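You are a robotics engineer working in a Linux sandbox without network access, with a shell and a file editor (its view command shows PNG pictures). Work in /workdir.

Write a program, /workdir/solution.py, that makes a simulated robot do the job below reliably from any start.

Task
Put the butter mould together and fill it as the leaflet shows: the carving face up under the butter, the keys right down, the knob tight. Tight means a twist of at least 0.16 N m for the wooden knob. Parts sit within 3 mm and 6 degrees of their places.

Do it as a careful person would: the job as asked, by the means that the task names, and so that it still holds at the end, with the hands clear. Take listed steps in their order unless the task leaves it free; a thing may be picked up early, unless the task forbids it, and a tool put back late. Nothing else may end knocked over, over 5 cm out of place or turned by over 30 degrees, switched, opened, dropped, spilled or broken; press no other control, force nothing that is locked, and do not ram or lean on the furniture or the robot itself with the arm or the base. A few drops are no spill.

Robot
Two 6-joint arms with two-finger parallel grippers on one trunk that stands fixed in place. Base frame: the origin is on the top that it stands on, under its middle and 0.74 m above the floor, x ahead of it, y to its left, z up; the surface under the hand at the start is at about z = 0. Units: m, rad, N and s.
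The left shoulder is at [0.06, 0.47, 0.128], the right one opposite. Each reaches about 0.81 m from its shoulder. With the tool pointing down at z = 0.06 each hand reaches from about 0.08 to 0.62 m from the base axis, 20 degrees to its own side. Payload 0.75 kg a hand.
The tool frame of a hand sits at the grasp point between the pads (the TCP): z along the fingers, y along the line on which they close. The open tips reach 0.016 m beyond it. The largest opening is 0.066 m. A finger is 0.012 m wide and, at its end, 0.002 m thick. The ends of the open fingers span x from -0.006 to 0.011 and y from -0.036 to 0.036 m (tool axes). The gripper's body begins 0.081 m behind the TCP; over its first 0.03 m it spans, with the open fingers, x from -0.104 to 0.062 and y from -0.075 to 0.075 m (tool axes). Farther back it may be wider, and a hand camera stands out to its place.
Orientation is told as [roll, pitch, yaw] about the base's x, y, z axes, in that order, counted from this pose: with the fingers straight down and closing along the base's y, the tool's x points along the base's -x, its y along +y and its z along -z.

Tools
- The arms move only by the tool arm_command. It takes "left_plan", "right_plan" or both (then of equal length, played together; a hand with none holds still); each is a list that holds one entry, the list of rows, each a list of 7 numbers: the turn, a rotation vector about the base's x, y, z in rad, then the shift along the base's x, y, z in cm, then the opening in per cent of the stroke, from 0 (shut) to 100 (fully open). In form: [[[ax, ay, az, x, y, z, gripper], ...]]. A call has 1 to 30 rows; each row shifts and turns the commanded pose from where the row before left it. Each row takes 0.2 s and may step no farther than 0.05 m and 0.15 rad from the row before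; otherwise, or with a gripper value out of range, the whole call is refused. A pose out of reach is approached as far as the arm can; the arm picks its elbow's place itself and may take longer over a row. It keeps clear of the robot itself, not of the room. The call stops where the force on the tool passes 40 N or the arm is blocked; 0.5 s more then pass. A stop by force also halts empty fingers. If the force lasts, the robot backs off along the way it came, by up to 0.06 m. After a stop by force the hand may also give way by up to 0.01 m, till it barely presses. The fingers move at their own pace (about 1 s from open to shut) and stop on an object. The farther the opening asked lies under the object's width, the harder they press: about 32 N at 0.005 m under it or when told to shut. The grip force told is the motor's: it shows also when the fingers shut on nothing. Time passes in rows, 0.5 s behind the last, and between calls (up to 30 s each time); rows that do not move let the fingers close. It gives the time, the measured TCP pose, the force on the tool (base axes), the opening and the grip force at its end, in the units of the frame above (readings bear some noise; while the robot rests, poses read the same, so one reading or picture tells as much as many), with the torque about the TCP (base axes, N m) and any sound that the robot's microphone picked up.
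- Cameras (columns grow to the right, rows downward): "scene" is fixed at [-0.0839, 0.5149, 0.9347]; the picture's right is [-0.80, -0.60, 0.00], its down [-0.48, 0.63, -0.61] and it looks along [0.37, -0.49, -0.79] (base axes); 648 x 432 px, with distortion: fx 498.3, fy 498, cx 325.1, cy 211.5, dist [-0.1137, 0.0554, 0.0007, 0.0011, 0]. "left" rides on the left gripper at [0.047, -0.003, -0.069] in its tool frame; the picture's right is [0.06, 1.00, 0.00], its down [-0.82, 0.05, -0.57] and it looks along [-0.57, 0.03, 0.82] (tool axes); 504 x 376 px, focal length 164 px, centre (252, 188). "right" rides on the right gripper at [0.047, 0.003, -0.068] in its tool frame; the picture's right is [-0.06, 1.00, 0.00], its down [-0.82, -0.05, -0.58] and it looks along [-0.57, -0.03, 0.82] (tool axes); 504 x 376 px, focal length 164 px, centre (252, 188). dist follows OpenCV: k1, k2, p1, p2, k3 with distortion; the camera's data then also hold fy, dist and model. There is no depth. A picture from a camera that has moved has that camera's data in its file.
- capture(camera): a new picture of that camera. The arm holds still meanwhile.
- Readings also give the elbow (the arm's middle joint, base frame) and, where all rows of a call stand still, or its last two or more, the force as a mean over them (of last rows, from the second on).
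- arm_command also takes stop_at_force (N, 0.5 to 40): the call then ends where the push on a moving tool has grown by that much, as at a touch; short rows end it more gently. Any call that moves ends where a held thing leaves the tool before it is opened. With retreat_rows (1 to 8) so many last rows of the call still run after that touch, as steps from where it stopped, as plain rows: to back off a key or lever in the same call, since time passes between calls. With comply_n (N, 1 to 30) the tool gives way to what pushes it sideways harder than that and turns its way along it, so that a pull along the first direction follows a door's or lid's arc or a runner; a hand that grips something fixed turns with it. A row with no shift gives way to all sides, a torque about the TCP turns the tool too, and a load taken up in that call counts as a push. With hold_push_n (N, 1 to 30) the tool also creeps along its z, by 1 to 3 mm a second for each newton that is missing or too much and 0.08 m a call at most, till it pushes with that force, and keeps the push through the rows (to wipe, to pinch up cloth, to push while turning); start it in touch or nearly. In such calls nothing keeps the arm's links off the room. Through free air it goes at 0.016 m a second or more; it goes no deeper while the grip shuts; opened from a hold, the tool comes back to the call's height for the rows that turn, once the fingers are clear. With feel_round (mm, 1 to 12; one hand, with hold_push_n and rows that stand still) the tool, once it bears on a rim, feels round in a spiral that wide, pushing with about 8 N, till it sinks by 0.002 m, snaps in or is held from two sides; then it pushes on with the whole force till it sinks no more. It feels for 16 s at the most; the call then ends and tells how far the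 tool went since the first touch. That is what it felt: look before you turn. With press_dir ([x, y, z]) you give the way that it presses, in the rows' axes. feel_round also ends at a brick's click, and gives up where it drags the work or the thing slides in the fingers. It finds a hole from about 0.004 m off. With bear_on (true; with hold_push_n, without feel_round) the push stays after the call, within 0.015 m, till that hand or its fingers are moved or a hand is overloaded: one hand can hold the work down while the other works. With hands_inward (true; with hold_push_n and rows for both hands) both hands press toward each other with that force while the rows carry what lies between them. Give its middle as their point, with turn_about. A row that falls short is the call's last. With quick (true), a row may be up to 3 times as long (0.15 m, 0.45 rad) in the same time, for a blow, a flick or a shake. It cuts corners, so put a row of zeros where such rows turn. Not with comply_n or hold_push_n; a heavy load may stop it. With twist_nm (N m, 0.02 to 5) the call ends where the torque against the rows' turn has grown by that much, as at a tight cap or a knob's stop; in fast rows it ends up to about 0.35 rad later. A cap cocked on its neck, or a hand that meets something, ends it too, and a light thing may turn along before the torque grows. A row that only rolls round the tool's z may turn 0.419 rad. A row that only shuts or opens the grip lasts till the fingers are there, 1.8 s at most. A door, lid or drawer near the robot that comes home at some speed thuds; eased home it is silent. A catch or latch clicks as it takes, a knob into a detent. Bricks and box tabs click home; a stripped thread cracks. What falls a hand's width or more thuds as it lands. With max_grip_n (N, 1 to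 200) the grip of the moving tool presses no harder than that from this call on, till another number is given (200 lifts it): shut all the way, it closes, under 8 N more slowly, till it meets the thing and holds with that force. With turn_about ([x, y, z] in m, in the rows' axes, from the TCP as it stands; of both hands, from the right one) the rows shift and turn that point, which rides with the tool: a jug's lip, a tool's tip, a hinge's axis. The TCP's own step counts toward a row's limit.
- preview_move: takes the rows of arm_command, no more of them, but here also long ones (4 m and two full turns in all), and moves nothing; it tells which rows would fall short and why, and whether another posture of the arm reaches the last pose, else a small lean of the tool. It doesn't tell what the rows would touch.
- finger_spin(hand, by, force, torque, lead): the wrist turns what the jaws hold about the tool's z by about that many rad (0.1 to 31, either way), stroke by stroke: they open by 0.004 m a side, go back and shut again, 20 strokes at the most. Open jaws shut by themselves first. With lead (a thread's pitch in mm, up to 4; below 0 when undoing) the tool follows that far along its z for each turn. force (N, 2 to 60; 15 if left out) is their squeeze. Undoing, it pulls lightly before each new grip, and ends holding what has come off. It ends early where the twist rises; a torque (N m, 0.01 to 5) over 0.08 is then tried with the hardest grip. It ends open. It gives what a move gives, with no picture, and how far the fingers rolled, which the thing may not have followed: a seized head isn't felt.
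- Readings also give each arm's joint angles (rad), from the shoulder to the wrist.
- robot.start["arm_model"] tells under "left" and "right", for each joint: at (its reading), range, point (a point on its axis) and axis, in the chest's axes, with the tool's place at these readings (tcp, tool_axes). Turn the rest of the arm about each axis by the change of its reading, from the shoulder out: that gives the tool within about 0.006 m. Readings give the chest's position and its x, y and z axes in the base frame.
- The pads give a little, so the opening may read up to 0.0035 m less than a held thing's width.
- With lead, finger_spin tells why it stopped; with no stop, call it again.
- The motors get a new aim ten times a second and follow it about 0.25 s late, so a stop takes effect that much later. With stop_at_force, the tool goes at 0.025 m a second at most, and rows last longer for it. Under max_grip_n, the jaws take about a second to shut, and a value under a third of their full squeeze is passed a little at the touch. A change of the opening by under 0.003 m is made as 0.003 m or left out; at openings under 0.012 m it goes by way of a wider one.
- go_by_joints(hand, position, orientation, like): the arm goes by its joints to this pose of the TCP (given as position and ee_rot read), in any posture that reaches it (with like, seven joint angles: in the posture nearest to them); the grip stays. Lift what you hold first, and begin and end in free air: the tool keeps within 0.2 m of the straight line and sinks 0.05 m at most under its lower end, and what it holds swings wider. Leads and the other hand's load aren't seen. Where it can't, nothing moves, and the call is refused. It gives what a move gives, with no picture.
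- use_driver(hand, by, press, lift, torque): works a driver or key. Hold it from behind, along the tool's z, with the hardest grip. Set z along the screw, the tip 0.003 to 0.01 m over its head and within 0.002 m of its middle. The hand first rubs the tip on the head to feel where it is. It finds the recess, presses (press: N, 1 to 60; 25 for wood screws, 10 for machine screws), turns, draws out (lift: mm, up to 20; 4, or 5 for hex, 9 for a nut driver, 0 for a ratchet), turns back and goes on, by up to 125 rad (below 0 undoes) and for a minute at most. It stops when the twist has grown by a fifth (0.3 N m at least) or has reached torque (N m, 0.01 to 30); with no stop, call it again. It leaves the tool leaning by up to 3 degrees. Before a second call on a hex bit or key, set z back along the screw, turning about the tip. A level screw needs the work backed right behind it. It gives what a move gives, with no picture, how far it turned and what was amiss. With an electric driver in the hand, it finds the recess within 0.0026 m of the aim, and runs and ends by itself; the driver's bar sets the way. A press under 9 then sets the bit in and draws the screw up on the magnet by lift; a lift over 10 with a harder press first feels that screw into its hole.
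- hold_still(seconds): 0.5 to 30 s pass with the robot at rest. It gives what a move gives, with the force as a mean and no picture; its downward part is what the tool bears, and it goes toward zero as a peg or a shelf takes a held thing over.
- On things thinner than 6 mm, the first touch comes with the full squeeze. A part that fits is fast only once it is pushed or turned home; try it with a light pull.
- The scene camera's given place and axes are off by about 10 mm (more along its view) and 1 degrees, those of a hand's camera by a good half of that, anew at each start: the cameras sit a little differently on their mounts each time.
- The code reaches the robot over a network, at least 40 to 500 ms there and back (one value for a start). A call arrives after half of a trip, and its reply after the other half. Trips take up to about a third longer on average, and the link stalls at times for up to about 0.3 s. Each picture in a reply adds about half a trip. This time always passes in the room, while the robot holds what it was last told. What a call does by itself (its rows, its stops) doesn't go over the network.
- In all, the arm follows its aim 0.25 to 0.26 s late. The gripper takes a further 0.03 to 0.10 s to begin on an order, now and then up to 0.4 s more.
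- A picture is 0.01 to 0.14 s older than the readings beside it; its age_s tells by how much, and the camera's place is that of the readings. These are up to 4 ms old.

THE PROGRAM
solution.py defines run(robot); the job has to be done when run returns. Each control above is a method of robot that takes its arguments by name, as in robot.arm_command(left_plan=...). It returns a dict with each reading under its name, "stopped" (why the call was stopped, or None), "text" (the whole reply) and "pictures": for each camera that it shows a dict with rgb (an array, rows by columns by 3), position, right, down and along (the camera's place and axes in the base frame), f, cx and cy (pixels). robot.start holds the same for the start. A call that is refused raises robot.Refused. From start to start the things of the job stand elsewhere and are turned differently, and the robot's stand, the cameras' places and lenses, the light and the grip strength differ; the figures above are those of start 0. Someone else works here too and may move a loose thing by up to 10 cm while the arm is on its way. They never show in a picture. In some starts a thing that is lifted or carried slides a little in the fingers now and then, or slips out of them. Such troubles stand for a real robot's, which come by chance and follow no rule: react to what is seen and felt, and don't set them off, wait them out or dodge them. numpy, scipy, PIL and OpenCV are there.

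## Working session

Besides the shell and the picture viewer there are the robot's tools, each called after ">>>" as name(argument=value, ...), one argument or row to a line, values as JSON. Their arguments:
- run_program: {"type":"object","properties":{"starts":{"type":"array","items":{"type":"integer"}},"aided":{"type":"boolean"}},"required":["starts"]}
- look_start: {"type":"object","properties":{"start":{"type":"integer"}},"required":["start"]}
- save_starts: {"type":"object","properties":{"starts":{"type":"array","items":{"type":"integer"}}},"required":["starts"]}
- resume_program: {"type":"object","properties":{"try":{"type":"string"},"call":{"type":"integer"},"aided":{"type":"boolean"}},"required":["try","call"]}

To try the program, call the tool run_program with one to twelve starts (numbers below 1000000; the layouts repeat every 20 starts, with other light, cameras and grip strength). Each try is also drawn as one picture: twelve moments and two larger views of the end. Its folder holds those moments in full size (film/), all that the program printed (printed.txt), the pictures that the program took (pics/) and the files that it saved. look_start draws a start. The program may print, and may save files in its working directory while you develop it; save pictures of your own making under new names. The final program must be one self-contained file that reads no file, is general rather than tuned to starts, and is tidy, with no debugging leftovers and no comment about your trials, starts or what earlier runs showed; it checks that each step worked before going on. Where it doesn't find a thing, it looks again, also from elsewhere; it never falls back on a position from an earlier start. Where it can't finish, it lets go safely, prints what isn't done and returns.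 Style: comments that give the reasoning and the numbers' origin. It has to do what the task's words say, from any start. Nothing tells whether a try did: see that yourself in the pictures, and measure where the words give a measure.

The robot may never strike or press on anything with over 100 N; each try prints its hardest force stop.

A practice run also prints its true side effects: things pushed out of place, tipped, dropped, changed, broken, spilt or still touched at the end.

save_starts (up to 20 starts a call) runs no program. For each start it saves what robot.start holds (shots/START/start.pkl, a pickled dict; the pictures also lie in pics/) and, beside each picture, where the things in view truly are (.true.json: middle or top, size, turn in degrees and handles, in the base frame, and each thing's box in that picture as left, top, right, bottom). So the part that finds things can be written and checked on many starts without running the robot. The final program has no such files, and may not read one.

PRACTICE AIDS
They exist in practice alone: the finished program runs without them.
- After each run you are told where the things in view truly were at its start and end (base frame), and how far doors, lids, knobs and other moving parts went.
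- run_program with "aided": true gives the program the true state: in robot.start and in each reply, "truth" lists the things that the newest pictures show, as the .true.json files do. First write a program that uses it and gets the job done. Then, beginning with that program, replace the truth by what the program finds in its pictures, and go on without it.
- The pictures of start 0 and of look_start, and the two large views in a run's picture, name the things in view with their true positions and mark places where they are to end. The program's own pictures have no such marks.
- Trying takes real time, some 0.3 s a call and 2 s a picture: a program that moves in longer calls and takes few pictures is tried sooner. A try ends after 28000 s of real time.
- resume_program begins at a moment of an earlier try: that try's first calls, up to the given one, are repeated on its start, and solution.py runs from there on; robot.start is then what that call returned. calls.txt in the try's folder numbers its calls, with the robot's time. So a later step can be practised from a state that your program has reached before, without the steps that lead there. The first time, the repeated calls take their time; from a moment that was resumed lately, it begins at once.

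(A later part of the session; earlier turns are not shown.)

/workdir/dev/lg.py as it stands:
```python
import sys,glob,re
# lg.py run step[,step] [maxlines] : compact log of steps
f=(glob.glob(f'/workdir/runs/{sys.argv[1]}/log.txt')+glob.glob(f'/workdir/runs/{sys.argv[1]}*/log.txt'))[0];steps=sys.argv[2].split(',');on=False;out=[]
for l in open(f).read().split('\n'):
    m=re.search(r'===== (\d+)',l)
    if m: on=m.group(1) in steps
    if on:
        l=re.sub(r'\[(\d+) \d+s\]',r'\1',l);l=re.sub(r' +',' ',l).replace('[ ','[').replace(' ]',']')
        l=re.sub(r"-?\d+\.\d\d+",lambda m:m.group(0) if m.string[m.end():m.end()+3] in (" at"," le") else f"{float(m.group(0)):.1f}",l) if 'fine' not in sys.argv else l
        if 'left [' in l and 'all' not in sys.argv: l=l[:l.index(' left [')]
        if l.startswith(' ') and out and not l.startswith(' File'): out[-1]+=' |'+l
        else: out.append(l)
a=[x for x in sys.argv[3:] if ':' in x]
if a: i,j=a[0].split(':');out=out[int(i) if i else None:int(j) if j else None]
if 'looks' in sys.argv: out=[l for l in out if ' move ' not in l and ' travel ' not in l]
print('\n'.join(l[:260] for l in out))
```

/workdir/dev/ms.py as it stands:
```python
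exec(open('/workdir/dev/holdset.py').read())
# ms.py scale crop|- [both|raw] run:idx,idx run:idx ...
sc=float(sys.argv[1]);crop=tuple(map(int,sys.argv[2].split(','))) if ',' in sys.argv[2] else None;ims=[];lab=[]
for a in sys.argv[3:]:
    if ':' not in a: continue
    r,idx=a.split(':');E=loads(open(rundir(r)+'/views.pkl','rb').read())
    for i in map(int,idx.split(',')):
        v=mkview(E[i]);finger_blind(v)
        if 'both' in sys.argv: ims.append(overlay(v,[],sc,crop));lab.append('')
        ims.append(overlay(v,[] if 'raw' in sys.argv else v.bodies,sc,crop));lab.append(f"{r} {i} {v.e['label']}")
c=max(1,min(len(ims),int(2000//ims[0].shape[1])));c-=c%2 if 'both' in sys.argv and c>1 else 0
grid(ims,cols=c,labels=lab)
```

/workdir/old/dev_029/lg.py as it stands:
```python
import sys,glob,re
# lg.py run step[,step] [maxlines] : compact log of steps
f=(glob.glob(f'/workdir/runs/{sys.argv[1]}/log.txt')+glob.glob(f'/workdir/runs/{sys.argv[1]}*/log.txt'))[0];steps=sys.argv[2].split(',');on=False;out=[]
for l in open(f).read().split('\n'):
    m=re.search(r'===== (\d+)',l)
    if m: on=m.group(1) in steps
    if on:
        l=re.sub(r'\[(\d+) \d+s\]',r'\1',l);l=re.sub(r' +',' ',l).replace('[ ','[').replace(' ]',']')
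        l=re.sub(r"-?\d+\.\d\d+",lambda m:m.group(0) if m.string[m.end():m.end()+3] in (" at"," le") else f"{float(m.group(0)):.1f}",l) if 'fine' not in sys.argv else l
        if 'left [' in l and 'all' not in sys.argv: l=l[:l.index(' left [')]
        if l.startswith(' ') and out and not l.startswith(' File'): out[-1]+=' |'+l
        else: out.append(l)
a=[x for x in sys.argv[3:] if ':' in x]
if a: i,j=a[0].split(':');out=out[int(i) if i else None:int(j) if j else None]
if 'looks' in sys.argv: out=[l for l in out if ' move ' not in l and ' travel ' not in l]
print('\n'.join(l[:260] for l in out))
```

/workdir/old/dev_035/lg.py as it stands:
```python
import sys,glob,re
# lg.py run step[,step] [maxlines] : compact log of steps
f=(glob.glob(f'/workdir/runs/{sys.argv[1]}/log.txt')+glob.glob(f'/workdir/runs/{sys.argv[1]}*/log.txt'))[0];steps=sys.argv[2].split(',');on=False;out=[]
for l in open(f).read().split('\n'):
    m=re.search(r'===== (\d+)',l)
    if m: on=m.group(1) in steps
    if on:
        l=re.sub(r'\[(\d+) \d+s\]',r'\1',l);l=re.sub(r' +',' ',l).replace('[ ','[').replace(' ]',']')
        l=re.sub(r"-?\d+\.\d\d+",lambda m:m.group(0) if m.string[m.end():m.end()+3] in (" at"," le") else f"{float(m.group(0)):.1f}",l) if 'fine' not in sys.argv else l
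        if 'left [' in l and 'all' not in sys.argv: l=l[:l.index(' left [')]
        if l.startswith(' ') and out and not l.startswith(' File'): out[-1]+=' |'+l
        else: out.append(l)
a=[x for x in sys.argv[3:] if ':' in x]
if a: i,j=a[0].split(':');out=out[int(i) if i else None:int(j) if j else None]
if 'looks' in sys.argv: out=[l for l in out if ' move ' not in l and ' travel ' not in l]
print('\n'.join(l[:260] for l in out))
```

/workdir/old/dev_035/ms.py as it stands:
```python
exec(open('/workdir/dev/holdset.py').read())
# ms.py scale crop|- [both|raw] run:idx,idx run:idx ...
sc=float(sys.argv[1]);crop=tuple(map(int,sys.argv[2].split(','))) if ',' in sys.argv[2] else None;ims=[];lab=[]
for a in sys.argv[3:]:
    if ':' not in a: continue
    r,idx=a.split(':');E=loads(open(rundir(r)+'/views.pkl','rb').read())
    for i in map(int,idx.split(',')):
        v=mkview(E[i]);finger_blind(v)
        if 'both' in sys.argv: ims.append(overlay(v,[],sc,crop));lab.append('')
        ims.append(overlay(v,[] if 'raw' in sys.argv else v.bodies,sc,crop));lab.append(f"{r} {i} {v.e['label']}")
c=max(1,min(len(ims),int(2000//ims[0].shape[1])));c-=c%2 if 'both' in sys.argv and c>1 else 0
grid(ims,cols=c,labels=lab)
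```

>>> run_program(
  starts=[24,26,27,28,29,30,31,34,35,38,22,56],
  aided=true,
)

```text
start 24: the program ran to its end; ended at 1434 s after 864 calls; force stops 0; side effects: bm side2 is still touched; picture: runs/036_start24/film.png
truly, at the start (base frame, m): mould plinth middle [0.335, 0.015, 0.011], turned -90.0 degrees; end board middle [0.302, 0.25, 0.045], turned -90.0 degrees; side board middle [0.262, 0.38, 0.041], turned -90.0 degrees; end board middle [0.302, 0.345, 0.045], turned -3.0 degrees; side board middle [0.347, 0.38, 0.041], turned -90.0 degrees; walnut key middle [0.251, -0.155, 0.046], turned -90.0 degrees; walnut key middle [0.25, -0.215, 0.046], turned -90.0 degrees; walnut key middle [0.25, -0.275, 0.046], turned -90.0 degrees; walnut key middle [0.25, -0.335, 0.046], turned -90.0 degrees; carved block middle [0.479, 0.311, 0.016], turned -25.0 degrees; butter block middle [0.422, -0.161, 0.029], turned 15.0 degrees; presser plate middle [0.502, -0.324, 0.032], turned -180.0 degrees; wooden knob middle [0.472, -0.26, 0.027], turned -90.0 degrees; mould board middle [0.362, 0.31, 0.011], turned -90.0 degrees; butter board middle [0.362, -0.28, 0.016], turned -90.0 degrees; butter mould leaflet middle [0.635, 0.015, 0.133], turned -90.0 degrees
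truly, at the end (base frame, m): mould plinth middle [0.338, 0.012, 0.011], turned -90.0 degrees; end board middle [0.338, -0.047, 0.049], turned -89.0 degrees; side board middle [0.373, 0.012, 0.053], turned -89.0 degrees; end board middle [0.338, 0.071, 0.049], turned 90.0 degrees; side board middle [0.259, 0.015, 0.087], turned -94.0 degrees; walnut key middle [0.251, -0.155, 0.046], turned -90.0 degrees; walnut key middle [0.25, -0.215, 0.046], turned -90.0 degrees; walnut key middle [0.25, -0.275, 0.046], turned -90.0 degrees; walnut key middle [0.25, -0.335, 0.046], turned -90.0 degrees; carved block middle [0.338, 0.012, 0.028], turned -89.0 degrees; butter block middle [0.422, -0.161, 0.029], turned 15.0 degrees; presser plate middle [0.502, -0.324, 0.032], turned -180.0 degrees; wooden knob middle [0.472, -0.26, 0.027], turned -90.0 degrees; butter board middle [0.362, -0.28, 0.016], turned -90.0 degrees; mould board middle [0.362, 0.31, 0.011], turned -90.0 degrees; butter mould leaflet middle [0.635, 0.015, 0.133], turned -90.0 degrees
Trouble: the side board does not go in.
Trouble: the side board does not go in.
Trouble: the side board does not go in.
Trouble: the side board does not go in.
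Trouble: the side board does not go in.
Trouble: the side board does not slide home.
Trouble: the side board does not go in.
Trouble: the side board does not slide home.
Trouble: the side board does not go in.
0:survey@0 1:end@43 2:end@76 3:carved@109 4:side@137 5:side@221 ! 6:review@293 7:side@296 ! 8:review@361 9:side@364 ! 10:review@429 11:side@432 ! 12:review@495 13:side@498 ! 14:review@563 15:side@566 ! 16:review@647 17:side@650 ! 18:review@714 19:side@717 ! 20:review@793 21:side@796 ! 22:review@864 t 1434 cpu 96

start 26: the program ran to its end; ended at 1347 s after 703 calls; force stops 0; side effects: none; picture: runs/036_start26/film.png
truly, at the start (base frame, m): mould plinth middle [0.335, 0.015, 0.011], turned -90.0 degrees; end board middle [0.302, 0.25, 0.045], turned -90.0 degrees; side board middle [0.262, 0.38, 0.041], turned -90.0 degrees; end board middle [0.302, 0.18, 0.045], turned -90.0 degrees; side board middle [0.347, 0.38, 0.041], turned -90.0 degrees; walnut key middle [0.251, -0.155, 0.046], turned -90.0 degrees; walnut key middle [0.25, -0.215, 0.046], turned -90.0 degrees; walnut key middle [0.25, -0.275, 0.046], turned -90.0 degrees; walnut key middle [0.25, -0.335, 0.046], turned -90.0 degrees; carved block middle [0.506, 0.388, 0.016], turned -148.0 degrees; butter block middle [0.428, -0.164, 0.029], turned -71.0 degrees; presser plate middle [0.502, -0.345, 0.032], turned 24.0 degrees; wooden knob middle [0.472, -0.26, 0.027], turned -90.0 degrees; butter board middle [0.362, -0.28, 0.016], turned -90.0 degrees; mould board middle [0.362, 0.31, 0.011], turned -90.0 degrees; butter mould leaflet middle [0.635, 0.015, 0.133], turned -90.0 degrees
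truly, at the end (base frame, m): mould plinth middle [0.335, 0.015, 0.011], turned -90.0 degrees; end board middle [0.335, -0.044, 0.049], turned -90.0 degrees; side board middle [0.37, 0.014, 0.053], turned -90.0 degrees; end board middle [0.335, 0.074, 0.049], turned -90.0 degrees; side board middle [0.3, 0.015, 0.053], turned -91.0 degrees; walnut key middle [0.386, 0.074, 0.066], turned -90.0 degrees; walnut key middle [0.285, 0.074, 0.066], turned 89.0 degrees; walnut key middle [0.385, -0.045, 0.066], turned -90.0 degrees; walnut key middle [0.284, -0.045, 0.066], turned 90.0 degrees; presser plate middle [0.334, 0.013, 0.094], turned 90.0 degrees; wooden knob middle [0.334, 0.013, 0.121], turned 94.0 degrees; butter board middle [0.362, -0.28, 0.016], turned -90.0 degrees; mould board middle [0.362, 0.31, 0.011], turned -90.0 degrees
Trouble: the side board does not go in.
Trouble: the right arm was stopped in row 6 (right hand): the held thing left the tool; the commanded pose is now the measured one.
Trouble: the knob is not where it was.
The mould is together and filled, and the knob is tight.
0:survey@0 1:end@43 2:end@84 3:carved@116 4:side@144 ! 5:review@213 6:side@216 7:side@261 8:key@314 9:key@356 10:key@397 11:key@438 12:butter@480 ! 13:search@492 14:review@499 15:butter@501 16:presser@534 17:knob@567 ! 18:search@573 19:review@580 20:knob@582 21:end@702 t 1347 cpu 109

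start 27: the program ran to its end; ended at 1088 s after 534 calls; force stops 0; side effects: none; picture: runs/036_start27/film.png
truly, at the start (base frame, m): mould plinth middle [0.335, -0.085, 0.011], turned -90.0 degrees; end board middle [0.302, 0.15, 0.045], turned -90.0 degrees; side board middle [0.262, 0.28, 0.041], turned -90.0 degrees; end board middle [0.302, 0.08, 0.045], turned -90.0 degrees; side board middle [0.347, 0.28, 0.041], turned -90.0 degrees; walnut key middle [0.251, -0.255, 0.046], turned -90.0 degrees; walnut key middle [0.25, -0.315, 0.046], turned -90.0 degrees; walnut key middle [0.25, -0.375, 0.046], turned -90.0 degrees; walnut key middle [0.25, -0.435, 0.046], turned -90.0 degrees; carved block middle [0.45, 0.304, 0.016], turned 81.0 degrees; butter block middle [0.344, -0.247, 0.029], turned -18.0 degrees; presser plate middle [0.374, -0.519, 0.032], turned -103.0 degrees; wooden knob middle [0.396, -0.359, 0.027], turned 143.0 degrees; mould board middle [0.362, 0.21, 0.011], turned -90.0 degrees; butter board middle [0.362, -0.38, 0.016], turned -90.0 degrees; butter mould leaflet middle [0.635, -0.085, 0.133], turned -90.0 degrees
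truly, at the end (base frame, m): mould plinth middle [0.335, -0.085, 0.011], turned -90.0 degrees; end board middle [0.335, -0.144, 0.049], turned -90.0 degrees; side board middle [0.369, -0.086, 0.053], turned 90.0 degrees; end board middle [0.335, -0.026, 0.049], turned -90.0 degrees; side board middle [0.301, -0.085, 0.053], turned -90.0 degrees; walnut key middle [0.385, -0.026, 0.066], turned -90.0 degrees; walnut key middle [0.285, -0.026, 0.066], turned 90.0 degrees; walnut key middle [0.385, -0.144, 0.066], turned -90.0 degrees; walnut key middle [0.284, -0.144, 0.066], turned 90.0 degrees; carved block middle [0.335, -0.085, 0.028], turned -90.0 degrees; butter block middle [0.334, -0.084, 0.053], turned -91.0 degrees; presser plate middle [0.374, -0.519, 0.032], turned -103.0 degrees; wooden knob middle [0.396, -0.359, 0.027], turned 143.0 degrees; butter mould leaflet middle [0.635, -0.085, 0.133], turned -90.0 degrees; butter board middle [0.362, -0.38, 0.016], turned -90.0 degrees; mould board middle [0.362, 0.21, 0.011], turned -90.0 degrees
Trouble: the right arm was stopped in row 5 (right hand): the held thing left the tool; the commanded pose is now the measured one.
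Trouble: there is no way to take the butter.
Trouble: there is no way to take the butter.
Trouble: there is no way to take the butter.
Trouble: there is no way to take the butter.
Trouble: there is no way to take the butter.
Trouble: there is no way to take the butter.
Trouble: there is no way to take the butter.
Trouble: there is no way to take the butter.
0:survey@0 1:end@43 2:end@76 3:carved@108 4:side@137 5:side@191 6:key@277 7:key@319 8:key@361 9:key@402 10:butter@444 ! 11:search@477 12:review@502 13:butter@504 ! 14:review@506 15:butter@508 ! 16:review@510 17:butter@512 ! 18:review@514 19:butter@516 ! 20:review@518 21:butter@520 ! 22:review@522 23:butter@524 ! 24:review@526 25:butter@528 ! 26:review@530 27:butter@532 ! 28:review@534 t 1088 cpu 107

start 28: the program ran to its end; ended at 1683 s after 816 calls; force stops 0; side effects: none; picture: runs/036_start28/film.png
truly, at the start (base frame, m): mould plinth middle [0.335, 0.015, 0.011], turned -90.0 degrees; end board middle [0.302, 0.25, 0.045], turned -90.0 degrees; side board middle [0.262, 0.38, 0.041], turned -90.0 degrees; end board middle [0.293, 0.161, 0.045], turned -104.0 degrees; side board middle [0.347, 0.38, 0.041], turned -90.0 degrees; walnut key middle [0.251, -0.155, 0.046], turned -90.0 degrees; walnut key middle [0.25, -0.215, 0.046], turned -90.0 degrees; walnut key middle [0.25, -0.275, 0.046], turned -90.0 degrees; walnut key middle [0.25, -0.335, 0.046], turned -90.0 degrees; carved block middle [0.449, 0.244, 0.016], turned -61.0 degrees; butter block middle [0.371, -0.163, 0.029], turned 2.0 degrees; presser plate middle [0.361, -0.32, 0.032], turned 26.0 degrees; wooden knob middle [0.455, -0.267, 0.027], turned -52.0 degrees; butter board middle [0.362, -0.28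, 0.016], turned -90.0 degrees; mould board middle [0.362, 0.31, 0.011], turned -90.0 degrees; butter mould leaflet middle [0.635, 0.015, 0.133], turned -90.0 degrees
truly, at the end (base frame, m): mould plinth middle [0.335, 0.015, 0.011], turned -90.0 degrees; end board middle [0.336, -0.045, 0.049], turned -90.0 degrees; side board middle [0.37, 0.014, 0.053], turned -90.0 degrees; end board middle [0.335, 0.073, 0.049], turned -90.0 degrees; side board middle [0.301, 0.014, 0.053], turned -90.0 degrees; walnut key middle [0.386, 0.073, 0.066], turned -90.0 degrees; walnut key middle [0.285, 0.073, 0.066], turned 90.0 degrees; walnut key middle [0.386, -0.045, 0.066], turned -90.0 degrees; walnut key middle [0.285, -0.046, 0.066], turned 90.0 degrees; butter block middle [0.333, 0.015, 0.053], turned 90.0 degrees; presser plate middle [0.337, 0.012, 0.094], turned 90.0 degrees; wooden knob middle [0.257, 0.042, 0.038], turned -94.0 degrees; butter board middle [0.362, -0.28, 0.016], turned -90.0 degrees; butter mould leaflet middle [0.635, 0.015, 0.133], turned -90.0 degrees; mould board middle [0.362, 0.31, 0.011], turned -90.0 degrees
Trouble: the side board does not go in.
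Trouble: the knob is not where it was.
Trouble: the knob is not where it was.
Trouble: the knob is not on the stud.
Trouble: the knob is not where it was.
Trouble: the knob was not found.
Trouble: the knob was not found.
Trouble: there is no way to take the knob.
Trouble: there is no way to take the knob.
0:survey@0 1:end@43 2:end@76 3:carved@108 4:side@137 5:side@228 ! 6:review@307 7:side@311 8:key@356 9:key@398 10:key@439 11:key@480 12:butter@522 13:presser@555 14:knob@586 ! 15:search@616 16:review@623 17:knob@625 ! 18:search@631 19:review@638 20:knob@640 ! 21:search@674 22:review@681 23:knob@683 ! 24:search@689 ! 25:search@735 ! 26:search@782 27:review@808 28:knob@810 ! 29:review@812 30:knob@814 ! 31:review@816 t 1682 cpu 166

start 29: the program ran to its end; ended at 1397 s after 719 calls; force stops 0; side effects: none; picture: runs/036_start29/film.png
truly, at the start (base frame, m): mould plinth middle [0.335, -0.085, 0.011], turned -90.0 degrees; end board middle [0.302, 0.15, 0.045], turned -90.0 degrees; side board middle [0.262, 0.28, 0.041], turned -90.0 degrees; end board middle [0.22, 0.358, 0.045], turned 173.0 degrees; side board middle [0.347, 0.28, 0.041], turned -90.0 degrees; walnut key middle [0.251, -0.255, 0.046], turned -90.0 degrees; walnut key middle [0.25, -0.315, 0.046], turned -90.0 degrees; walnut key middle [0.25, -0.375, 0.046], turned -90.0 degrees; walnut key middle [0.25, -0.435, 0.046], turned -90.0 degrees; carved block middle [0.455, 0.205, 0.016], turned -96.0 degrees; butter block middle [0.464, -0.269, 0.029], turned 92.0 degrees; presser plate middle [0.328, -0.543, 0.032], turned -115.0 degrees; wooden knob middle [0.386, -0.362, 0.027], turned 60.0 degrees; mould board middle [0.362, 0.21, 0.011], turned -90.0 degrees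; butter board middle [0.362, -0.38, 0.016], turned -90.0 degrees; butter mould leaflet middle [0.635, -0.085, 0.133], turned -90.0 degrees
truly, at the end (base frame, m): mould plinth middle [0.337, -0.088, 0.011], turned -90.0 degrees; end board middle [0.336, -0.146, 0.049], turned -91.0 degrees; side board middle [0.372, -0.087, 0.053], turned 89.0 degrees; end board middle [0.337, -0.028, 0.049], turned 89.0 degrees; side board middle [0.302, -0.087, 0.053], turned -91.0 degrees; walnut key middle [0.388, -0.028, 0.066], turned -91.0 degrees; walnut key middle [0.287, -0.027, 0.066], turned 89.0 degrees; walnut key middle [0.387, -0.147, 0.066], turned -91.0 degrees; walnut key middle [0.286, -0.145, 0.066], turned 89.0 degrees; carved block middle [0.338, -0.087, 0.028], turned -90.0 degrees; butter block middle [0.338, -0.088, 0.053], turned 89.0 degrees; presser plate middle [0.336, -0.086, 0.094], turned -92.0 degrees; wooden knob middle [0.336, -0.086, 0.121], turned -43.0 degrees; butter board middle [0.362, -0.38, 0.016], turned -90.0 degrees; mould board middle [0.362, 0.21, 0.011], turned -90.0 degrees
Trouble: the side board does not slide home.
The mould is together and filled, and the knob is tight.
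0:survey@0 1:end@43 2:end@75 3:carved@107 4:side@135 ! 5:review@230 6:side@234 7:side@279 8:key@348 9:key@398 10:key@440 11:key@481 12:butter@523 13:presser@557 14:knob@592 15:end@718 t 1397 cpu 99

start 30: the program ran to its end; ended at 1457 s after 737 calls; force stops 0; side effects: none; picture: runs/036_start30/film.png
truly, at the start (base frame, m): mould plinth middle [0.335, 0.015, 0.011], turned -90.0 degrees; end board middle [0.302, 0.25, 0.045], turned -90.0 degrees; side board middle [0.262, 0.38, 0.041], turned -90.0 degrees; end board middle [0.158, 0.163, 0.035], turned -95.0 degrees; side board middle [0.347, 0.38, 0.041], turned -90.0 degrees; walnut key middle [0.251, -0.155, 0.046], turned -90.0 degrees; walnut key middle [0.25, -0.215, 0.046], turned -90.0 degrees; walnut key middle [0.25, -0.275, 0.046], turned -90.0 degrees; walnut key middle [0.25, -0.335, 0.046], turned -90.0 degrees; carved block middle [0.464, 0.271, 0.016], turned 88.0 degrees; butter block middle [0.383, -0.176, 0.029], turned -4.0 degrees; presser plate middle [0.386, -0.377, 0.032], turned 14.0 degrees; wooden knob middle [0.472, -0.26, 0.027], turned -90.0 degrees; mould board middle [0.362, 0.31, 0.011], turned -90.0 degrees; butter board middle [0.362, -0.28, 0.016], turned -90.0 degrees; butter mould leaflet middle [0.635, 0.015, 0.133], turned -90.0 degrees
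truly, at the end (base frame, m): mould plinth middle [0.336, 0.012, 0.011], turned -90.0 degrees; end board middle [0.336, -0.047, 0.049], turned -90.0 degrees; side board middle [0.371, 0.012, 0.053], turned -90.0 degrees; end board middle [0.336, 0.071, 0.049], turned -90.0 degrees; side board middle [0.301, 0.012, 0.053], turned -90.0 degrees; walnut key middle [0.386, 0.071, 0.066], turned -90.0 degrees; walnut key middle [0.285, 0.071, 0.066], turned 90.0 degrees; walnut key middle [0.387, -0.047, 0.066], turned -90.0 degrees; walnut key middle [0.286, -0.047, 0.066], turned 89.0 degrees; butter block middle [0.333, 0.011, 0.053], turned -90.0 degrees; presser plate middle [0.345, -0.043, 0.114], turned 95.0 degrees; butter board middle [0.362, -0.28, 0.016], turned -90.0 degrees; mould board middle [0.361, 0.31, 0.011], turned -90.0 degrees; butter mould leaflet middle [0.635, 0.015, 0.133], turned -90.0 degrees
Trouble: the side board does not slide home.
Trouble: an end of the presser has caught on the rim.
Trouble: an end of the presser has caught on the rim.
Trouble: an end of the presser has caught on the rim.
Trouble: the right arm was stopped in row 13 (right hand): the held thing left the tool; the commanded pose is now the measured one.
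Trouble: an end of the presser has caught on the rim.
Trouble: an end of the presser has caught on the rim.
Trouble: an end of the presser has caught on the rim.
Trouble: the right arm was stopped in row 9 (right hand): the held thing left the tool; the commanded pose is now the measured one.
0:survey@0 1:end@43 2:end@84 3:carved@116 4:side@144 5:side@197 ! 6:review@283 7:side@287 8:key@340 9:key@390 10:key@432 11:key@473 12:butter@515 13:presser@549 ! 14:review@586 15:presser@589 ! 16:review@618 17:presser@621 ! 18:review@639 ! 19:search@643 20:review@650 21:presser@652 ! 22:review@687 23:presser@690 ! 24:review@710 25:presser@713 ! 26:review@733 ! 27:search@737 t 1456 cpu 107

start 31: the program ran to its end; ended at 1368 s after 915 calls; force stops 0; side effects: bm side1 is still touched; picture: runs/036_start31/film.png
truly, at the start (base frame, m): mould plinth middle [0.335, 0.065, 0.011], turned -90.0 degrees; end board middle [0.302, 0.3, 0.045], turned -90.0 degrees; side board middle [0.262, 0.43, 0.041], turned -90.0 degrees; end board middle [0.283, 0.239, 0.045], turned -95.0 degrees; side board middle [0.347, 0.43, 0.041], turned -90.0 degrees; walnut key middle [0.251, -0.105, 0.046], turned -90.0 degrees; walnut key middle [0.25, -0.165, 0.046], turned -90.0 degrees; walnut key middle [0.25, -0.225, 0.046], turned -90.0 degrees; walnut key middle [0.25, -0.285, 0.046], turned -90.0 degrees; carved block middle [0.468, 0.296, 0.016], turned 112.0 degrees; butter block middle [0.466, -0.123, 0.029], turned 59.0 degrees; presser plate middle [0.453, -0.348, 0.032], turned 13.0 degrees; wooden knob middle [0.472, -0.21, 0.027], turned -90.0 degrees; butter board middle [0.362, -0.23, 0.016], turned -90.0 degrees; mould board middle [0.362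, 0.36, 0.011], turned -90.0 degrees; butter mould leaflet middle [0.635, 0.065, 0.133], turned -90.0 degrees
truly, at the end (base frame, m): mould plinth middle [0.336, 0.066, 0.011], turned -91.0 degrees; end board middle [0.331, 0.007, 0.053], turned -90.0 degrees; side board middle [0.395, 0.067, 0.086], turned -87.0 degrees; end board middle [0.326, 0.125, 0.056], turned -90.0 degrees; side board middle [0.347, 0.43, 0.041], turned -90.0 degrees; walnut key middle [0.251, -0.105, 0.046], turned -90.0 degrees; walnut key middle [0.25, -0.165, 0.046], turned -90.0 degrees; walnut key middle [0.25, -0.225, 0.046], turned -90.0 degrees; walnut key middle [0.25, -0.285, 0.046], turned -90.0 degrees; carved block middle [0.334, 0.066, 0.028], turned -91.0 degrees; butter block middle [0.466, -0.123, 0.029], turned 59.0 degrees; presser plate middle [0.453, -0.348, 0.032], turned 13.0 degrees; wooden knob middle [0.472, -0.21, 0.027], turned -90.0 degrees; butter mould leaflet middle [0.635, 0.065, 0.133], turned -90.0 degrees; mould board middle [0.362, 0.36, 0.011], turned -90.0 degrees; butter board middle [0.362, -0.23, 0.016], turned -90.0 degrees
Trouble: the side board does not slide home.
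Trouble: the side board does not slide home.
Trouble: the side board does not slide home.
Trouble: the side board does not slide home.
Trouble: the side board does not slide home.
Trouble: the side board does not slide home.
Trouble: the side board does not slide home.
Trouble: the side board does not slide home.
Trouble: the side board does not slide home.
0:survey@0 1:end@43 2:end@76 3:carved@108 4:side@137 ! 5:review@256 6:side@259 ! 7:review@337 8:side@340 ! 9:review@434 10:side@437 ! 11:review@512 12:side@515 ! 13:review@591 14:side@594 ! 15:review@677 16:side@680 ! 17:review@761 18:side@764 ! 19:review@837 20:side@841 ! 21:review@915 t 1368 cpu 102

start 34: the program ran to its end; ended at 1756 s after 885 calls; force stops 0; side effects: none; picture: runs/036_start34/film.png
truly, at the start (base frame, m): mould plinth middle [0.335, -0.085, 0.011], turned -90.0 degrees; end board middle [0.302, 0.15, 0.045], turned -90.0 degrees; side board middle [0.262, 0.28, 0.041], turned -90.0 degrees; end board middle [0.213, 0.063, 0.045], turned -86.0 degrees; side board middle [0.347, 0.28, 0.041], turned -90.0 degrees; walnut key middle [0.251, -0.255, 0.046], turned -90.0 degrees; walnut key middle [0.25, -0.315, 0.046], turned -90.0 degrees; walnut key middle [0.25, -0.375, 0.046], turned -90.0 degrees; walnut key middle [0.25, -0.435, 0.046], turned -90.0 degrees; carved block middle [0.452, 0.179, 0.016], turned -149.0 degrees; butter block middle [0.386, -0.299, 0.029], turned 28.0 degrees; presser plate middle [0.467, -0.463, 0.032], turned -109.0 degrees; wooden knob middle [0.472, -0.36, 0.027], turned -90.0 degrees; mould board middle [0.362, 0.21, 0.011], turned -90.0 degrees; butter board middle [0.362, -0.38, 0.016], turned -90.0 degrees; butter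 mould leaflet middle [0.635, -0.085, 0.133], turned -90.0 degrees
truly, at the end (base frame, m): mould plinth middle [0.333, -0.085, 0.011], turned -88.0 degrees; end board middle [0.332, -0.026, 0.049], turned -89.0 degrees; side board middle [0.368, -0.085, 0.053], turned -89.0 degrees; end board middle [0.335, -0.144, 0.049], turned -89.0 degrees; side board middle [0.299, -0.086, 0.053], turned -89.0 degrees; walnut key middle [0.383, -0.026, 0.066], turned -89.0 degrees; walnut key middle [0.282, -0.028, 0.066], turned 91.0 degrees; walnut key middle [0.385, -0.143, 0.066], turned -89.0 degrees; walnut key middle [0.284, -0.146, 0.066], turned 91.0 degrees; carved block middle [0.334, -0.085, 0.028], turned 91.0 degrees; butter block middle [0.334, -0.085, 0.053], turned 89.0 degrees; presser plate middle [0.333, -0.086, 0.094], turned -90.0 degrees; wooden knob middle [0.333, -0.086, 0.121], turned -160.0 degrees; butter board middle [0.362, -0.38, 0.016], turned -90.0 degrees; mould board middle [0.362, 0.21, 0.011], turned -90.0 degrees
Trouble: the side board does not go in.
Trouble: the side board does not go in.
The mould is together and filled, and the knob is tight.
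0:survey@0 1:end@43 2:end@76 3:carved@108 4:side@138 5:side@248 ! 6:review@317 7:side@321 ! 8:review@382 9:side@386 10:key@515 11:key@571 12:key@613 13:key@654 14:butter@696 15:presser@729 16:knob@763 17:end@884 t 1756 cpu 113

start 35: the program ran to its end; ended at 244 s after 125 calls; force stops 0; side effects: none; picture: runs/036_start35/film.png
truly, at the start (base frame, m): mould plinth middle [0.335, 0.065, 0.011], turned -90.0 degrees; end board middle [0.302, 0.3, 0.045], turned -90.0 degrees; side board middle [0.262, 0.43, 0.041], turned -90.0 degrees; end board middle [0.302, 0.23, 0.045], turned -90.0 degrees; side board middle [0.347, 0.43, 0.041], turned -90.0 degrees; walnut key middle [0.251, -0.105, 0.046], turned -90.0 degrees; walnut key middle [0.25, -0.165, 0.046], turned -90.0 degrees; walnut key middle [0.25, -0.225, 0.046], turned -90.0 degrees; walnut key middle [0.25, -0.285, 0.046], turned -90.0 degrees; carved block middle [0.499, 0.428, 0.016], turned -57.0 degrees; butter block middle [0.393, -0.087, 0.029], turned 180.0 degrees; presser plate middle [0.328, -0.394, 0.032], turned -164.0 degrees; wooden knob middle [0.442, -0.22, 0.027], turned -108.0 degrees; mould board middle [0.362, 0.36, 0.011], turned -90.0 degrees; butter board middle [0.362, -0.23, 0.016], turned -90.0 degrees; butter mould leaflet middle [0.638, 0.076, 0.133], turned -90.0 degrees
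truly, at the end (base frame, m): mould plinth middle [0.335, 0.065, 0.011], turned -90.0 degrees; end board middle [0.311, 0.288, 0.045], turned -89.0 degrees; side board middle [0.263, 0.43, 0.041], turned -90.0 degrees; end board middle [0.304, 0.231, 0.045], turned -90.0 degrees; side board middle [0.347, 0.429, 0.041], turned -90.0 degrees; walnut key middle [0.251, -0.105, 0.046], turned -90.0 degrees; walnut key middle [0.25, -0.165, 0.046], turned -90.0 degrees; walnut key middle [0.25, -0.225, 0.046], turned -90.0 degrees; walnut key middle [0.25, -0.285, 0.046], turned -90.0 degrees; carved block middle [0.499, 0.427, 0.016], turned -57.0 degrees; butter block middle [0.393, -0.087, 0.029], turned 180.0 degrees; presser plate middle [0.328, -0.394, 0.032], turned -164.0 degrees; wooden knob middle [0.442, -0.22, 0.027], turned -108.0 degrees; mould board middle [0.362, 0.359, 0.011], turned -90.0 degrees; butter board middle [0.362, -0.23, 0.016], turned -90.0 degrees; butter mould leaflet middle [0.638, 0.076, 0.133], turned -90.0 degrees
Trouble: the fingers do not get round the end board.
Trouble: the fingers do not get round the end board.
Trouble: the fingers do not get round the end board.
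Trouble: the fingers do not get round the end board.
Trouble: the fingers do not get round the end board.
Trouble: the fingers do not get round the end board.
Trouble: the fingers do not get round the end board.
Trouble: the fingers do not get round the end board.
Trouble: the fingers do not get round the end board.
0:survey@0 1:end@43 ! 2:end@53 ! 3:end@62 ! 4:end@71 ! 5:end@80 ! 6:end@89 ! 7:end@98 ! 8:end@107 ! 9:end@116 ! 10:end@125 t 244 cpu 35

start 38: the program ran to its end; ended at 1197 s after 643 calls; force stops 0; side effects: none; picture: runs/036_start38/film.png
truly, at the start (base frame, m): mould plinth middle [0.335, 0.015, 0.011], turned -90.0 degrees; end board middle [0.302, 0.25, 0.045], turned -90.0 degrees; side board middle [0.262, 0.38, 0.041], turned -90.0 degrees; end board middle [0.302, 0.18, 0.045], turned -90.0 degrees; side board middle [0.347, 0.38, 0.041], turned -90.0 degrees; walnut key middle [0.251, -0.155, 0.046], turned -90.0 degrees; walnut key middle [0.25, -0.215, 0.046], turned -90.0 degrees; walnut key middle [0.25, -0.275, 0.046], turned -90.0 degrees; walnut key middle [0.25, -0.335, 0.046], turned -90.0 degrees; carved block middle [0.49, 0.342, 0.016], turned 102.0 degrees; butter block middle [0.425, -0.164, 0.029], turned -2.0 degrees; presser plate middle [0.401, -0.341, 0.032], turned -94.0 degrees; wooden knob middle [0.472, -0.26, 0.027], turned -90.0 degrees; butter board middle [0.362, -0.28, 0.016], turned -90.0 degrees; mould board middle [0.362, 0.31, 0.011], turned -90.0 degrees; butter mould leaflet middle [0.635, 0.015, 0.133], turned -90.0 degrees
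truly, at the end (base frame, m): mould plinth middle [0.335, 0.016, 0.011], turned -90.0 degrees; end board middle [0.335, -0.043, 0.049], turned -90.0 degrees; side board middle [0.37, 0.016, 0.053], turned 90.0 degrees; end board middle [0.336, 0.075, 0.049], turned -91.0 degrees; side board middle [0.3, 0.016, 0.053], turned -90.0 degrees; walnut key middle [0.386, 0.075, 0.066], turned -90.0 degrees; walnut key middle [0.285, 0.076, 0.066], turned 89.0 degrees; walnut key middle [0.385, -0.043, 0.066], turned -90.0 degrees; walnut key middle [0.284, -0.043, 0.066], turned 90.0 degrees; presser plate middle [0.335, 0.015, 0.094], turned -91.0 degrees; wooden knob middle [0.335, 0.015, 0.121], turned 95.0 degrees; mould board middle [0.362, 0.31, 0.011], turned -90.0 degrees; butter board middle [0.362, -0.28, 0.016], turned -90.0 degrees
The mould is together and filled, and the knob is tight.
0:survey@0 1:end@43 2:end@76 3:carved@108 4:side@137 5:side@207 6:key@277 7:key@319 8:key@368 9:key@409 10:butter@458 11:presser@491 12:knob@523 13:end@642 t 1196 cpu 101

start 22: the program ran to its end; ended at 1358 s after 714 calls; force stops 0; side effects: none; picture: runs/036_start22/film.png
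truly, at the start (base frame, m): mould plinth middle [0.335, 0.015, 0.011], turned -90.0 degrees; end board middle [0.305, 0.32, 0.045], turned 179.0 degrees; side board middle [0.262, 0.38, 0.041], turned -90.0 degrees; end board middle [0.302, 0.18, 0.045], turned -90.0 degrees; side board middle [0.347, 0.38, 0.041], turned -90.0 degrees; walnut key middle [0.251, -0.155, 0.046], turned -90.0 degrees; walnut key middle [0.25, -0.215, 0.046], turned -90.0 degrees; walnut key middle [0.25, -0.275, 0.046], turned -90.0 degrees; walnut key middle [0.25, -0.335, 0.046], turned -90.0 degrees; carved block middle [0.481, 0.382, 0.016], turned -49.0 degrees; butter block middle [0.365, -0.195, 0.029], turned -90.0 degrees; presser plate middle [0.459, -0.379, 0.032], turned -164.0 degrees; wooden knob middle [0.44, -0.26, 0.027], turned 25.0 degrees; butter board middle [0.362, -0.28, 0.016], turned -90.0 degrees; mould board middle [0.362, 0.31, 0.011], turned -90.0 degrees; butter mould leaflet middle [0.635, 0.015, 0.133], turned -90.0 degrees
truly, at the end (base frame, m): mould plinth middle [0.335, 0.015, 0.011], turned -90.0 degrees; end board middle [0.334, -0.044, 0.049], turned -91.0 degrees; side board middle [0.369, 0.014, 0.053], turned -91.0 degrees; end board middle [0.335, 0.074, 0.049], turned -90.0 degrees; side board middle [0.3, 0.015, 0.053], turned -91.0 degrees; walnut key middle [0.386, 0.073, 0.066], turned -91.0 degrees; walnut key middle [0.285, 0.074, 0.066], turned 89.0 degrees; walnut key middle [0.385, -0.045, 0.066], turned -91.0 degrees; walnut key middle [0.284, -0.044, 0.066], turned 89.0 degrees; presser plate middle [0.335, 0.014, 0.094], turned -92.0 degrees; wooden knob middle [0.335, 0.014, 0.121], turned -147.0 degrees; mould board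 middle [0.361, 0.31, 0.011], turned -90.0 degrees; butter board middle [0.361, -0.28, 0.016], turned -90.0 degrees
Trouble: the side board does not go in.
Trouble: the presser is not where it was.
The mould is together and filled, and the knob is tight.
0:survey@0 1:end@43 2:end@77 3:carved@109 4:side@138 5:side@191 ! 6:review@264 7:side@267 8:key@327 9:key@370 10:key@412 11:key@453 12:butter@510 13:presser@543 ! 14:search@549 15:review@556 16:presser@558 17:knob@592 18:end@713 t 1358 cpu 107

start 56: the program ran to its end; ended at 1241 s after 638 calls; force stops 0; side effects: none; picture: runs/036_start56/film.png
truly, at the start (base frame, m): mould plinth middle [0.335, 0.065, 0.011], turned -90.0 degrees; end board middle [0.302, 0.3, 0.045], turned -90.0 degrees; side board middle [0.262, 0.43, 0.041], turned -90.0 degrees; end board middle [0.302, 0.23, 0.045], turned -90.0 degrees; side board middle [0.347, 0.43, 0.041], turned -90.0 degrees; walnut key middle [0.251, -0.105, 0.046], turned -90.0 degrees; walnut key middle [0.25, -0.165, 0.046], turned -90.0 degrees; walnut key middle [0.25, -0.225, 0.046], turned -90.0 degrees; walnut key middle [0.25, -0.285, 0.046], turned -90.0 degrees; carved block middle [0.486, 0.485, 0.016], turned -4.0 degrees; butter block middle [0.355, -0.134, 0.029], turned 77.0 degrees; presser plate middle [0.404, -0.332, 0.032], turned 173.0 degrees; wooden knob middle [0.472, -0.21, 0.027], turned -90.0 degrees; mould board middle [0.362, 0.36, 0.011], turned -90.0 degrees; butter board middle [0.362, -0.23, 0.016], turned -90.0 degrees; butter mould leaflet middle [0.635, 0.065, 0.133], turned -90.0 degrees
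truly, at the end (base frame, m): mould plinth middle [0.335, 0.066, 0.011], turned -90.0 degrees; end board middle [0.334, 0.007, 0.049], turned -91.0 degrees; side board middle [0.369, 0.066, 0.053], turned -91.0 degrees; end board middle [0.335, 0.125, 0.049], turned -91.0 degrees; side board middle [0.3, 0.067, 0.053], turned -90.0 degrees; walnut key middle [0.284, 0.126, 0.066], turned 90.0 degrees; walnut key middle [0.385, 0.007, 0.066], turned -90.0 degrees; walnut key middle [0.386, 0.125, 0.066], turned -91.0 degrees; walnut key middle [0.284, 0.008, 0.066], turned 90.0 degrees; butter block middle [0.335, 0.066, 0.053], turned 89.0 degrees; presser plate middle [0.335, 0.067, 0.094], turned -91.0 degrees; wooden knob middle [0.335, 0.067, 0.121], turned 98.0 degrees; mould board middle [0.362, 0.36, 0.011], turned -90.0 degrees; butter board middle [0.362, -0.23, 0.016], turned -90.0 degrees
The mould is together and filled, and the knob is tight.
0:survey@0 1:end@43 2:end@76 3:carved@108 4:side@137 5:side@191 6:key@253 7:key@295 8:key@343 9:key@383 10:butter@425 11:presser@458 12:knob@492 13:end@637 t 1241 cpu 97
```

```bash
cd /workdir && export OMP_NUM_THREADS=1 OPENBLAS_NUM_THREADS=1 && cat dev/lk.py; python3 dev/lk.py 036_start24 5 looks | cut -c1-250 | head -90
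```

```text
import subprocess,sys,re
# compact log: only load/true/bring essentials
o=subprocess.run(['python3','/workdir/dev/lg.py',*sys.argv[1:],'fine'],capture_output=True,text=True).stdout if 0 else None
import glob
f=glob.glob(f'/workdir/runs/{sys.argv[1]}/log.txt')[0];steps=sys.argv[2].split(',');on=False;out=[]
for l in open(f).read().split('\n'):
    m=re.search(r'===== (\d+)',l)
    if m: on=m.group(1) in steps
    if not on: continue
    l=re.sub(r'\[(\d+) \d+s\]',r'\1',l);l=re.sub(r' +',' ',l).replace('[ ','[').replace(' ]',']')
    if ' true ' not in l: l=re.sub(r"-?\d+\.\d\d+",lambda m:m.group(0) if m.string[m.end():m.end()+3] in (" at"," le"," to") else f"{float(m.group(0)):.1f}",l)
    else: l=re.sub(r'\[(.*?)\]',lambda m:'['+' '.join(str(round(float(x)*1000)) for x in m.group(1).split(','))+']',l)
    if ' left [' in l: l=l[:l.index(' left [')]
    l=re.sub(r'\.0\b|\.(?=[ \]])','',l).replace('-0 ','0 ').replace('-0]','0]')
    if l.startswith(' load'): l=' '+l.split()[1]+' '+l[l.index('tips'):] if 'load' not in sys.argv else l
    if l.startswith(' ') and l.split()[0] in ('en','si','ke','ca','bu','pr','kn') and not ('parts' in sys.argv or l.split()[0] in sys.argv): continue
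    if 'bring' in l: l=re.sub(r' now .*trim',' tr',l).replace('bring miss','b') if 'now' not in sys.argv else l
    if l.startswith(' ') and out and not l.startswith(' File'): out[-1]+=' |'+l
    else: out.append(l)
a=[x for x in sys.argv[3:] if ':' in x]
if 'looks' in sys.argv: out=[l for l in out if ' move ' not in l and ' travel ' not in l and ' b [' not in l]
if a: i,j=a[0].split(':');out=out[int(i) if i else None:int(j) if j else None]
print('\n'.join(l[:260] for l in out))
221 ===== 5 side board
221 plan left side board 1.1 0 z [0 -0.1 -1] x [0 1 -0.1]
224 look#67 0.81 | side board 0.85 at [11.8 365.7 -11.4] [-0.1 -0.4 -0.1]
226 look#68 0.82 | side board 0.83 at [11.7 366.6 -9.9] [0.5 -0.7 0]
228 grip 0 -> 11.4 33.1
230 true side [347 380 75] -90 1;
230 look#69 0.83 | 0.83 tips [0.5 30.5 43.2] [-5.1 0.8 0.1]
232 true side [253 13 151] -94 8;
232 look#70 0.72 | 0.81 tips [0.5 30.5 43.2] [-5.1 0.8 0.1] | mould 0.77 at [0.5 -0.2 0.2] | now [-80.9 -4.6 99.5] [-7.2 -4.2 -3.8]
234 true side [251 14 78] -93 1;
234 look#71 0.73 | 0.83 tips [0.5 30.5 43.2] [-5.1 0.8 0.1] | mould 0.75 at [0.2 -0.2 0.2] | now [-83.5 0 25.7] [0 0 -3.6]
236 true side [251 15 58] -94 1;
236 look#72 0.79 | 0.82 tips [0.5 30.5 43.2] [-5.1 0.8 0.1] | mould 0.79 at [0.4 -0.1 0.2] | now [-84 1.5 6.9] [0.2 0.3 -3.8]
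238 true side [252 13 53] -94 1;
238 look#73 0.76 | 0.73 tips [0.3 30.8 44.7] [-5.5 0.5 0.1] | mould 0.76 at [0.6 0.1 0.3] | now [-82.7 -0.6 0.8] [0.1 0.2 -4]
243 true side [257 14 53] -94 1;
243 look#74 0.77 | 0.71 tips [0 30.6 44.7] [-5.5 0.5 0.4] | mould 0.77 at [0.4 0.1 0.2] | now [-77.7 0.3 0.8] [-0.3 0 -4.7]
250 look#75 0.77 | 0.70 tips [0 30.6 44.7] [-5.5 0.5 0.4] | mould 0.77 at [0.3 0.2 0.3] | now [-76 -0.9 0.8] [-0.5 0.1 -4.3]
257 look#76 0.78 | 0.71 tips [0 30.6 44.7] [-5.5 0.5 0.4] | mould 0.77 at [0 0.3 0.3] | now [-75.6 -0.3 0.6] [-0.2 0.1 -4.3]
263 look#77 0.80 | 0.71 tips [0 30.6 44.7] [-5.5 0.5 0.4] | mould 0.80 at [-0.1 0.3 0.3] | now [-78.4 0.5 0.6] [-0.4 0 -4.5]
269 look#78 0.79 | 0.67 tips [0 30.6 44.7] [-5.5 0.5 0.4] | mould 0.79 at [0.1 0.4 0.4] | now [-77.7 -2.1 0.8] [-0.3 -0.1 -4.5]
276 true side [259 16 53] -94 1;
276 look#79 0.78 | 0.70 tips [0 30.6 44.7] [-5.5 0.4 0.6] | mould 0.78 at [0.1 0.4 0.4] | now [-75.4 1.4 0.6] [-0.5 -0.1 -4.9]
282 true side [258 11 53] -94 1;
282 look#80 0.77 | 0.72 tips [0 30.6 44.7] [-5.5 0.4 0.6] | mould 0.77 at [-0.2 0.3 0.4] | now [-77.2 -3 0.7] [-0.3 0.1 -4.3]
289 look#81 0.77 | 0.73 tips [0 30.6 44.7] [-5.5 0.4 0.6] | mould 0.78 at [-0.1 0.4 0.4] | now [-75.5 2.4 0.5] [-0.4 -0.2 -4.6]
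290 TROUBLE the side board does not go in
291 grip 0 -> 11.4 33.4
```

```bash
cd /workdir && export OMP_NUM_THREADS=1 OPENBLAS_NUM_THREADS=1 && python3 dev/lk.py 036_start24 5 now en 16:60 | cut -c1-280; python3 dev/ms.py 2 60,0,444,250 both 036_start24:72,73,76
```

```text
234 look#71 0.73 | 0.83 tips [0.5 30.5 43.2] [-5.1 0.8 0.1] | mould 0.75 at [0.2 -0.2 0.2] | now [-83.5 0 25.7] [0 0 -3.6] | en [0.1 0 0 0 -0.1 0.1] | en [-0.2 0.1 -0.2 0.2 0.4 0.2]
235 bring miss [1.4 -0.7 1] now [-83.3 1 7] [0.1 0 -3.6] trim [0 0 0]
236 true side [251 15 58] -94 1;
236 look#72 0.79 | 0.82 tips [0.5 30.5 43.2] [-5.1 0.8 0.1] | mould 0.79 at [0.4 -0.1 0.2] | now [-84 1.5 6.9] [0.2 0.3 -3.8] | en [-0.2 0 0 0.1 -0.7 1] | en [0 0.1 -0.2 0.3 0.4 0.1]
237 bring miss [-0.2 1.2 -5.7] now [-81.9 -0.9 1.7] [-0.5 -0.3 -3.8] trim [0 0 0]
238 true side [252 13 53] -94 1;
238 look#73 0.76 | 0.73 tips [0.3 30.8 44.7] [-5.5 0.5 0.1] | mould 0.76 at [0.6 0.1 0.3] | now [-82.7 -0.6 0.8] [0.1 0.2 -4] | en [-0.4 -0.1 0 0.3 -0.6 1.3] | en [0.2 0.8 -0.3 1.1 0.2 0.4]
239 bring miss [1.4 1.3 -2.3] now [-82.6 -1.1 0.8] [-0.2 0.1 -4.1] trim [0 0 0]
240 bring miss [2.9 2.5 -2.1] now [-81.2 -2.4 1.1] [-0.4 -0.2 -4.1] trim [0 0 0]
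241 bring miss [4.3 1.9 -2.2] now [-80.3 -1.7 1.3] [-0.5 0 -4.3] trim [0 1.5 -0.1]
242 bring miss [4.1 0.1 -2.5] now [-77.9 0.1 1.3] [-0.3 0 -4.5] trim [0 2.6 -0.2]
243 true side [257 14 53] -94 1;
243 look#74 0.77 | 0.71 tips [0 30.6 44.7] [-5.5 0.5 0.4] | mould 0.77 at [0.4 0.1 0.2] | now [-77.7 0.3 0.8] [-0.3 0 -4.7] | en [-0.3 -0.1 0 0.2 -0.4 1.2] | en [0.1 -0.1 -0.1 0.3 0.1 0.4]
244 move l off [1 0 -0.1] [-0.1 -0.3 -0.1] q2 1.5 tw 0 w 11.4
245 bring miss [1.7 -1.1 -2.1] now [-82.8 1 0.6] [-0.3 -0.2 -4.3] trim [0 2.6 -0.2]
246 bring miss [3.3 -1 -2] now [-82.2 1 0.8] [-0.3 -0.2 -4.5] trim [0 2.6 -0.2]
247 bring miss [3.6 0.2 -1.9] now [-80.1 -0.2 0.6] [-0.2 -0.1 -4.5] trim [0 2 -0.2]
248 bring miss [2.9 0.9 -2] now [-76.9 -0.9 0.7] [-0.2 -0.1 -4.5] trim [0 2.1 -0.2]
249 bring miss [4 1.2 -2] now [-75.8 -1.2 1] [-0.5 0.1 -4.2] trim [0 2.1 -0.2]
250 look#75 0.77 | 0.70 tips [0 30.6 44.7] [-5.5 0.5 0.4] | mould 0.77 at [0.3 0.2 0.3] | now [-76 -0.9 0.8] [-0.5 0.1 -4.3] | en [-0.2 -0.1 0 0.2 -0.4 0.8] | en [0.1 0.3 -0.1 0.7 0.2 0.2]
251 move l off [1.2 -0.4 -0.1] [-0.2 -0.5 0] q2 1.5 tw 0 w 11.4
252 bring miss [0.1 0.4 -2.1] now [-81.2 -1.1 0.6] [-0.6 -0.3 -4.3] trim [0 2.1 -0.2]
253 bring miss [2 0.3 -1.6] now [-80.9 -1 0.5] [-0.3 -0.1 -4.5] trim [0 2.1 -0.2]
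254 bring miss [3.3 0.3 -1.5] now [-79.7 -1 0.4] [-0.3 0.1 -4.6] trim [0 2.4 -0.2]
255 bring miss [2.3 -0.3 -1.6] now [-76 -0.5 0.4] [-0.3 0 -4.4] trim [0 2.5 -0.2]
256 bring miss [3.6 -0.4 -1.9] now [-75.5 -0.3 0.6] [-0.2 0.1 -4.3] trim [0 2.5 -0.2]
257 look#76 0.78 | 0.71 tips [0 30.6 44.7] [-5.5 0.5 0.4] | mould 0.77 at [0 0.3 0.3] | now [-75.6 -0.3 0.6] [-0.2 0.1 -4.3] | en [-0.2 -0.1 0 0.3 -0.3 0.8] | en [0.2 0.2 -0.2 0.7 0.1 0.3]
258 move l off [1.5 -0.9 0.1] [-0.1 -0.3 -0.1] q2 1.5 tw 0 w 11.4
259 bring miss [0 1 -2.4] now [-81 -0.1 0.9] [-0.6 -0.4 -4.4] trim [0 2.5 -0.2]
260 bring miss [2.4 0.3 -1.8] now [-81.1 0.6 0.6] [-0.3 -0.2 -4.4] trim [0 2.5 -0.2]
261 bring miss [3.5 0.3 -1.9] now [-79.7 0.6 0.8] [-0.4 0 -4.5] trim [0 2.7 -0.2]
262 bring miss [4.7 0.3 -1.7] now [-78.6 0.7 0.6] [-0.4 0 -4.6] trim [0 3 -0.2]
263 look#77 0.80 | 0.71 tips [0 30.6 44.7] [-5.5 0.5 0.4] | mould 0.80 at [-0.1 0.3 0.3] | now [-78.4 0.5 0.6] [-0.4 0 -4.5] | en [0 -0.1 0 0.3 -0.1 0.5] | en [0.5 0.5 -0.2 1 0.1 0.5]
264 move l off [1.7 -1 0] [-0.1 -0.4 0] q2 1.5 tw -0.1 w 11.4
265 bring miss [2.1 -1.5 -2] now [-82.9 -0.4 0.5] [-0.2 0 -4.3] trim [0 3 -0.2]
266 bring miss [1.6 0 -1.7] now [-80.1 -2 0.4] [-0.2 -0.1 -4.4] trim [0 3 -0.2]
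267 bring miss [3.9 0.1 -1.8] now [-79.8 -2.1 0.7] [-0.4 0 -4.3] trim [0 3 -0.2]
268 bring miss [3.5 0.4 -1.6] now [-77.2 -2.3 0.6] [-0.5 -0.1 -4.5] trim [0 3 -0.2]
269 look#78 0.79 | 0.67 tips [0 30.6 44.7] [-5.5 0.5 0.4] | mould 0.79 at [0.1 0.4 0.4] | now [-77.7 -2.1 0.8] [-0.3 -0.1 -4.5] | en [-0.3 -0.1 0 0.3 -0.4 1.3] | en [0 0.1 -0.3 0.8 0.5 0.1]
270 move l off [1.5 -1.3 0.1] [-0.1 -0.3 0.1] q2 1.5 tw 0 w 11.4
271 bring miss [1.3 0.7 -2.4] now [-82.4 1.2 0.9] [-0.6 -0.3 -4.3] trim [0 3 -0.2]
272 bring miss [2.9 0.2 -1.7] now [-82 1.6 0.6] [-0.4 0 -4.7] trim [0 3 -0.2]
273 bring miss [3.7 0.3 -2.1] now [-79.9 1.6 1.1] [-0.4 -0.1 -4.4] trim [0 3.2 -0.2]
274 bring miss [2.6 0.2 -2.3] now [-76.7 1.7 1.1] [-0.3 0.1 -4.7] trim [0 3.4 -0.3]
```

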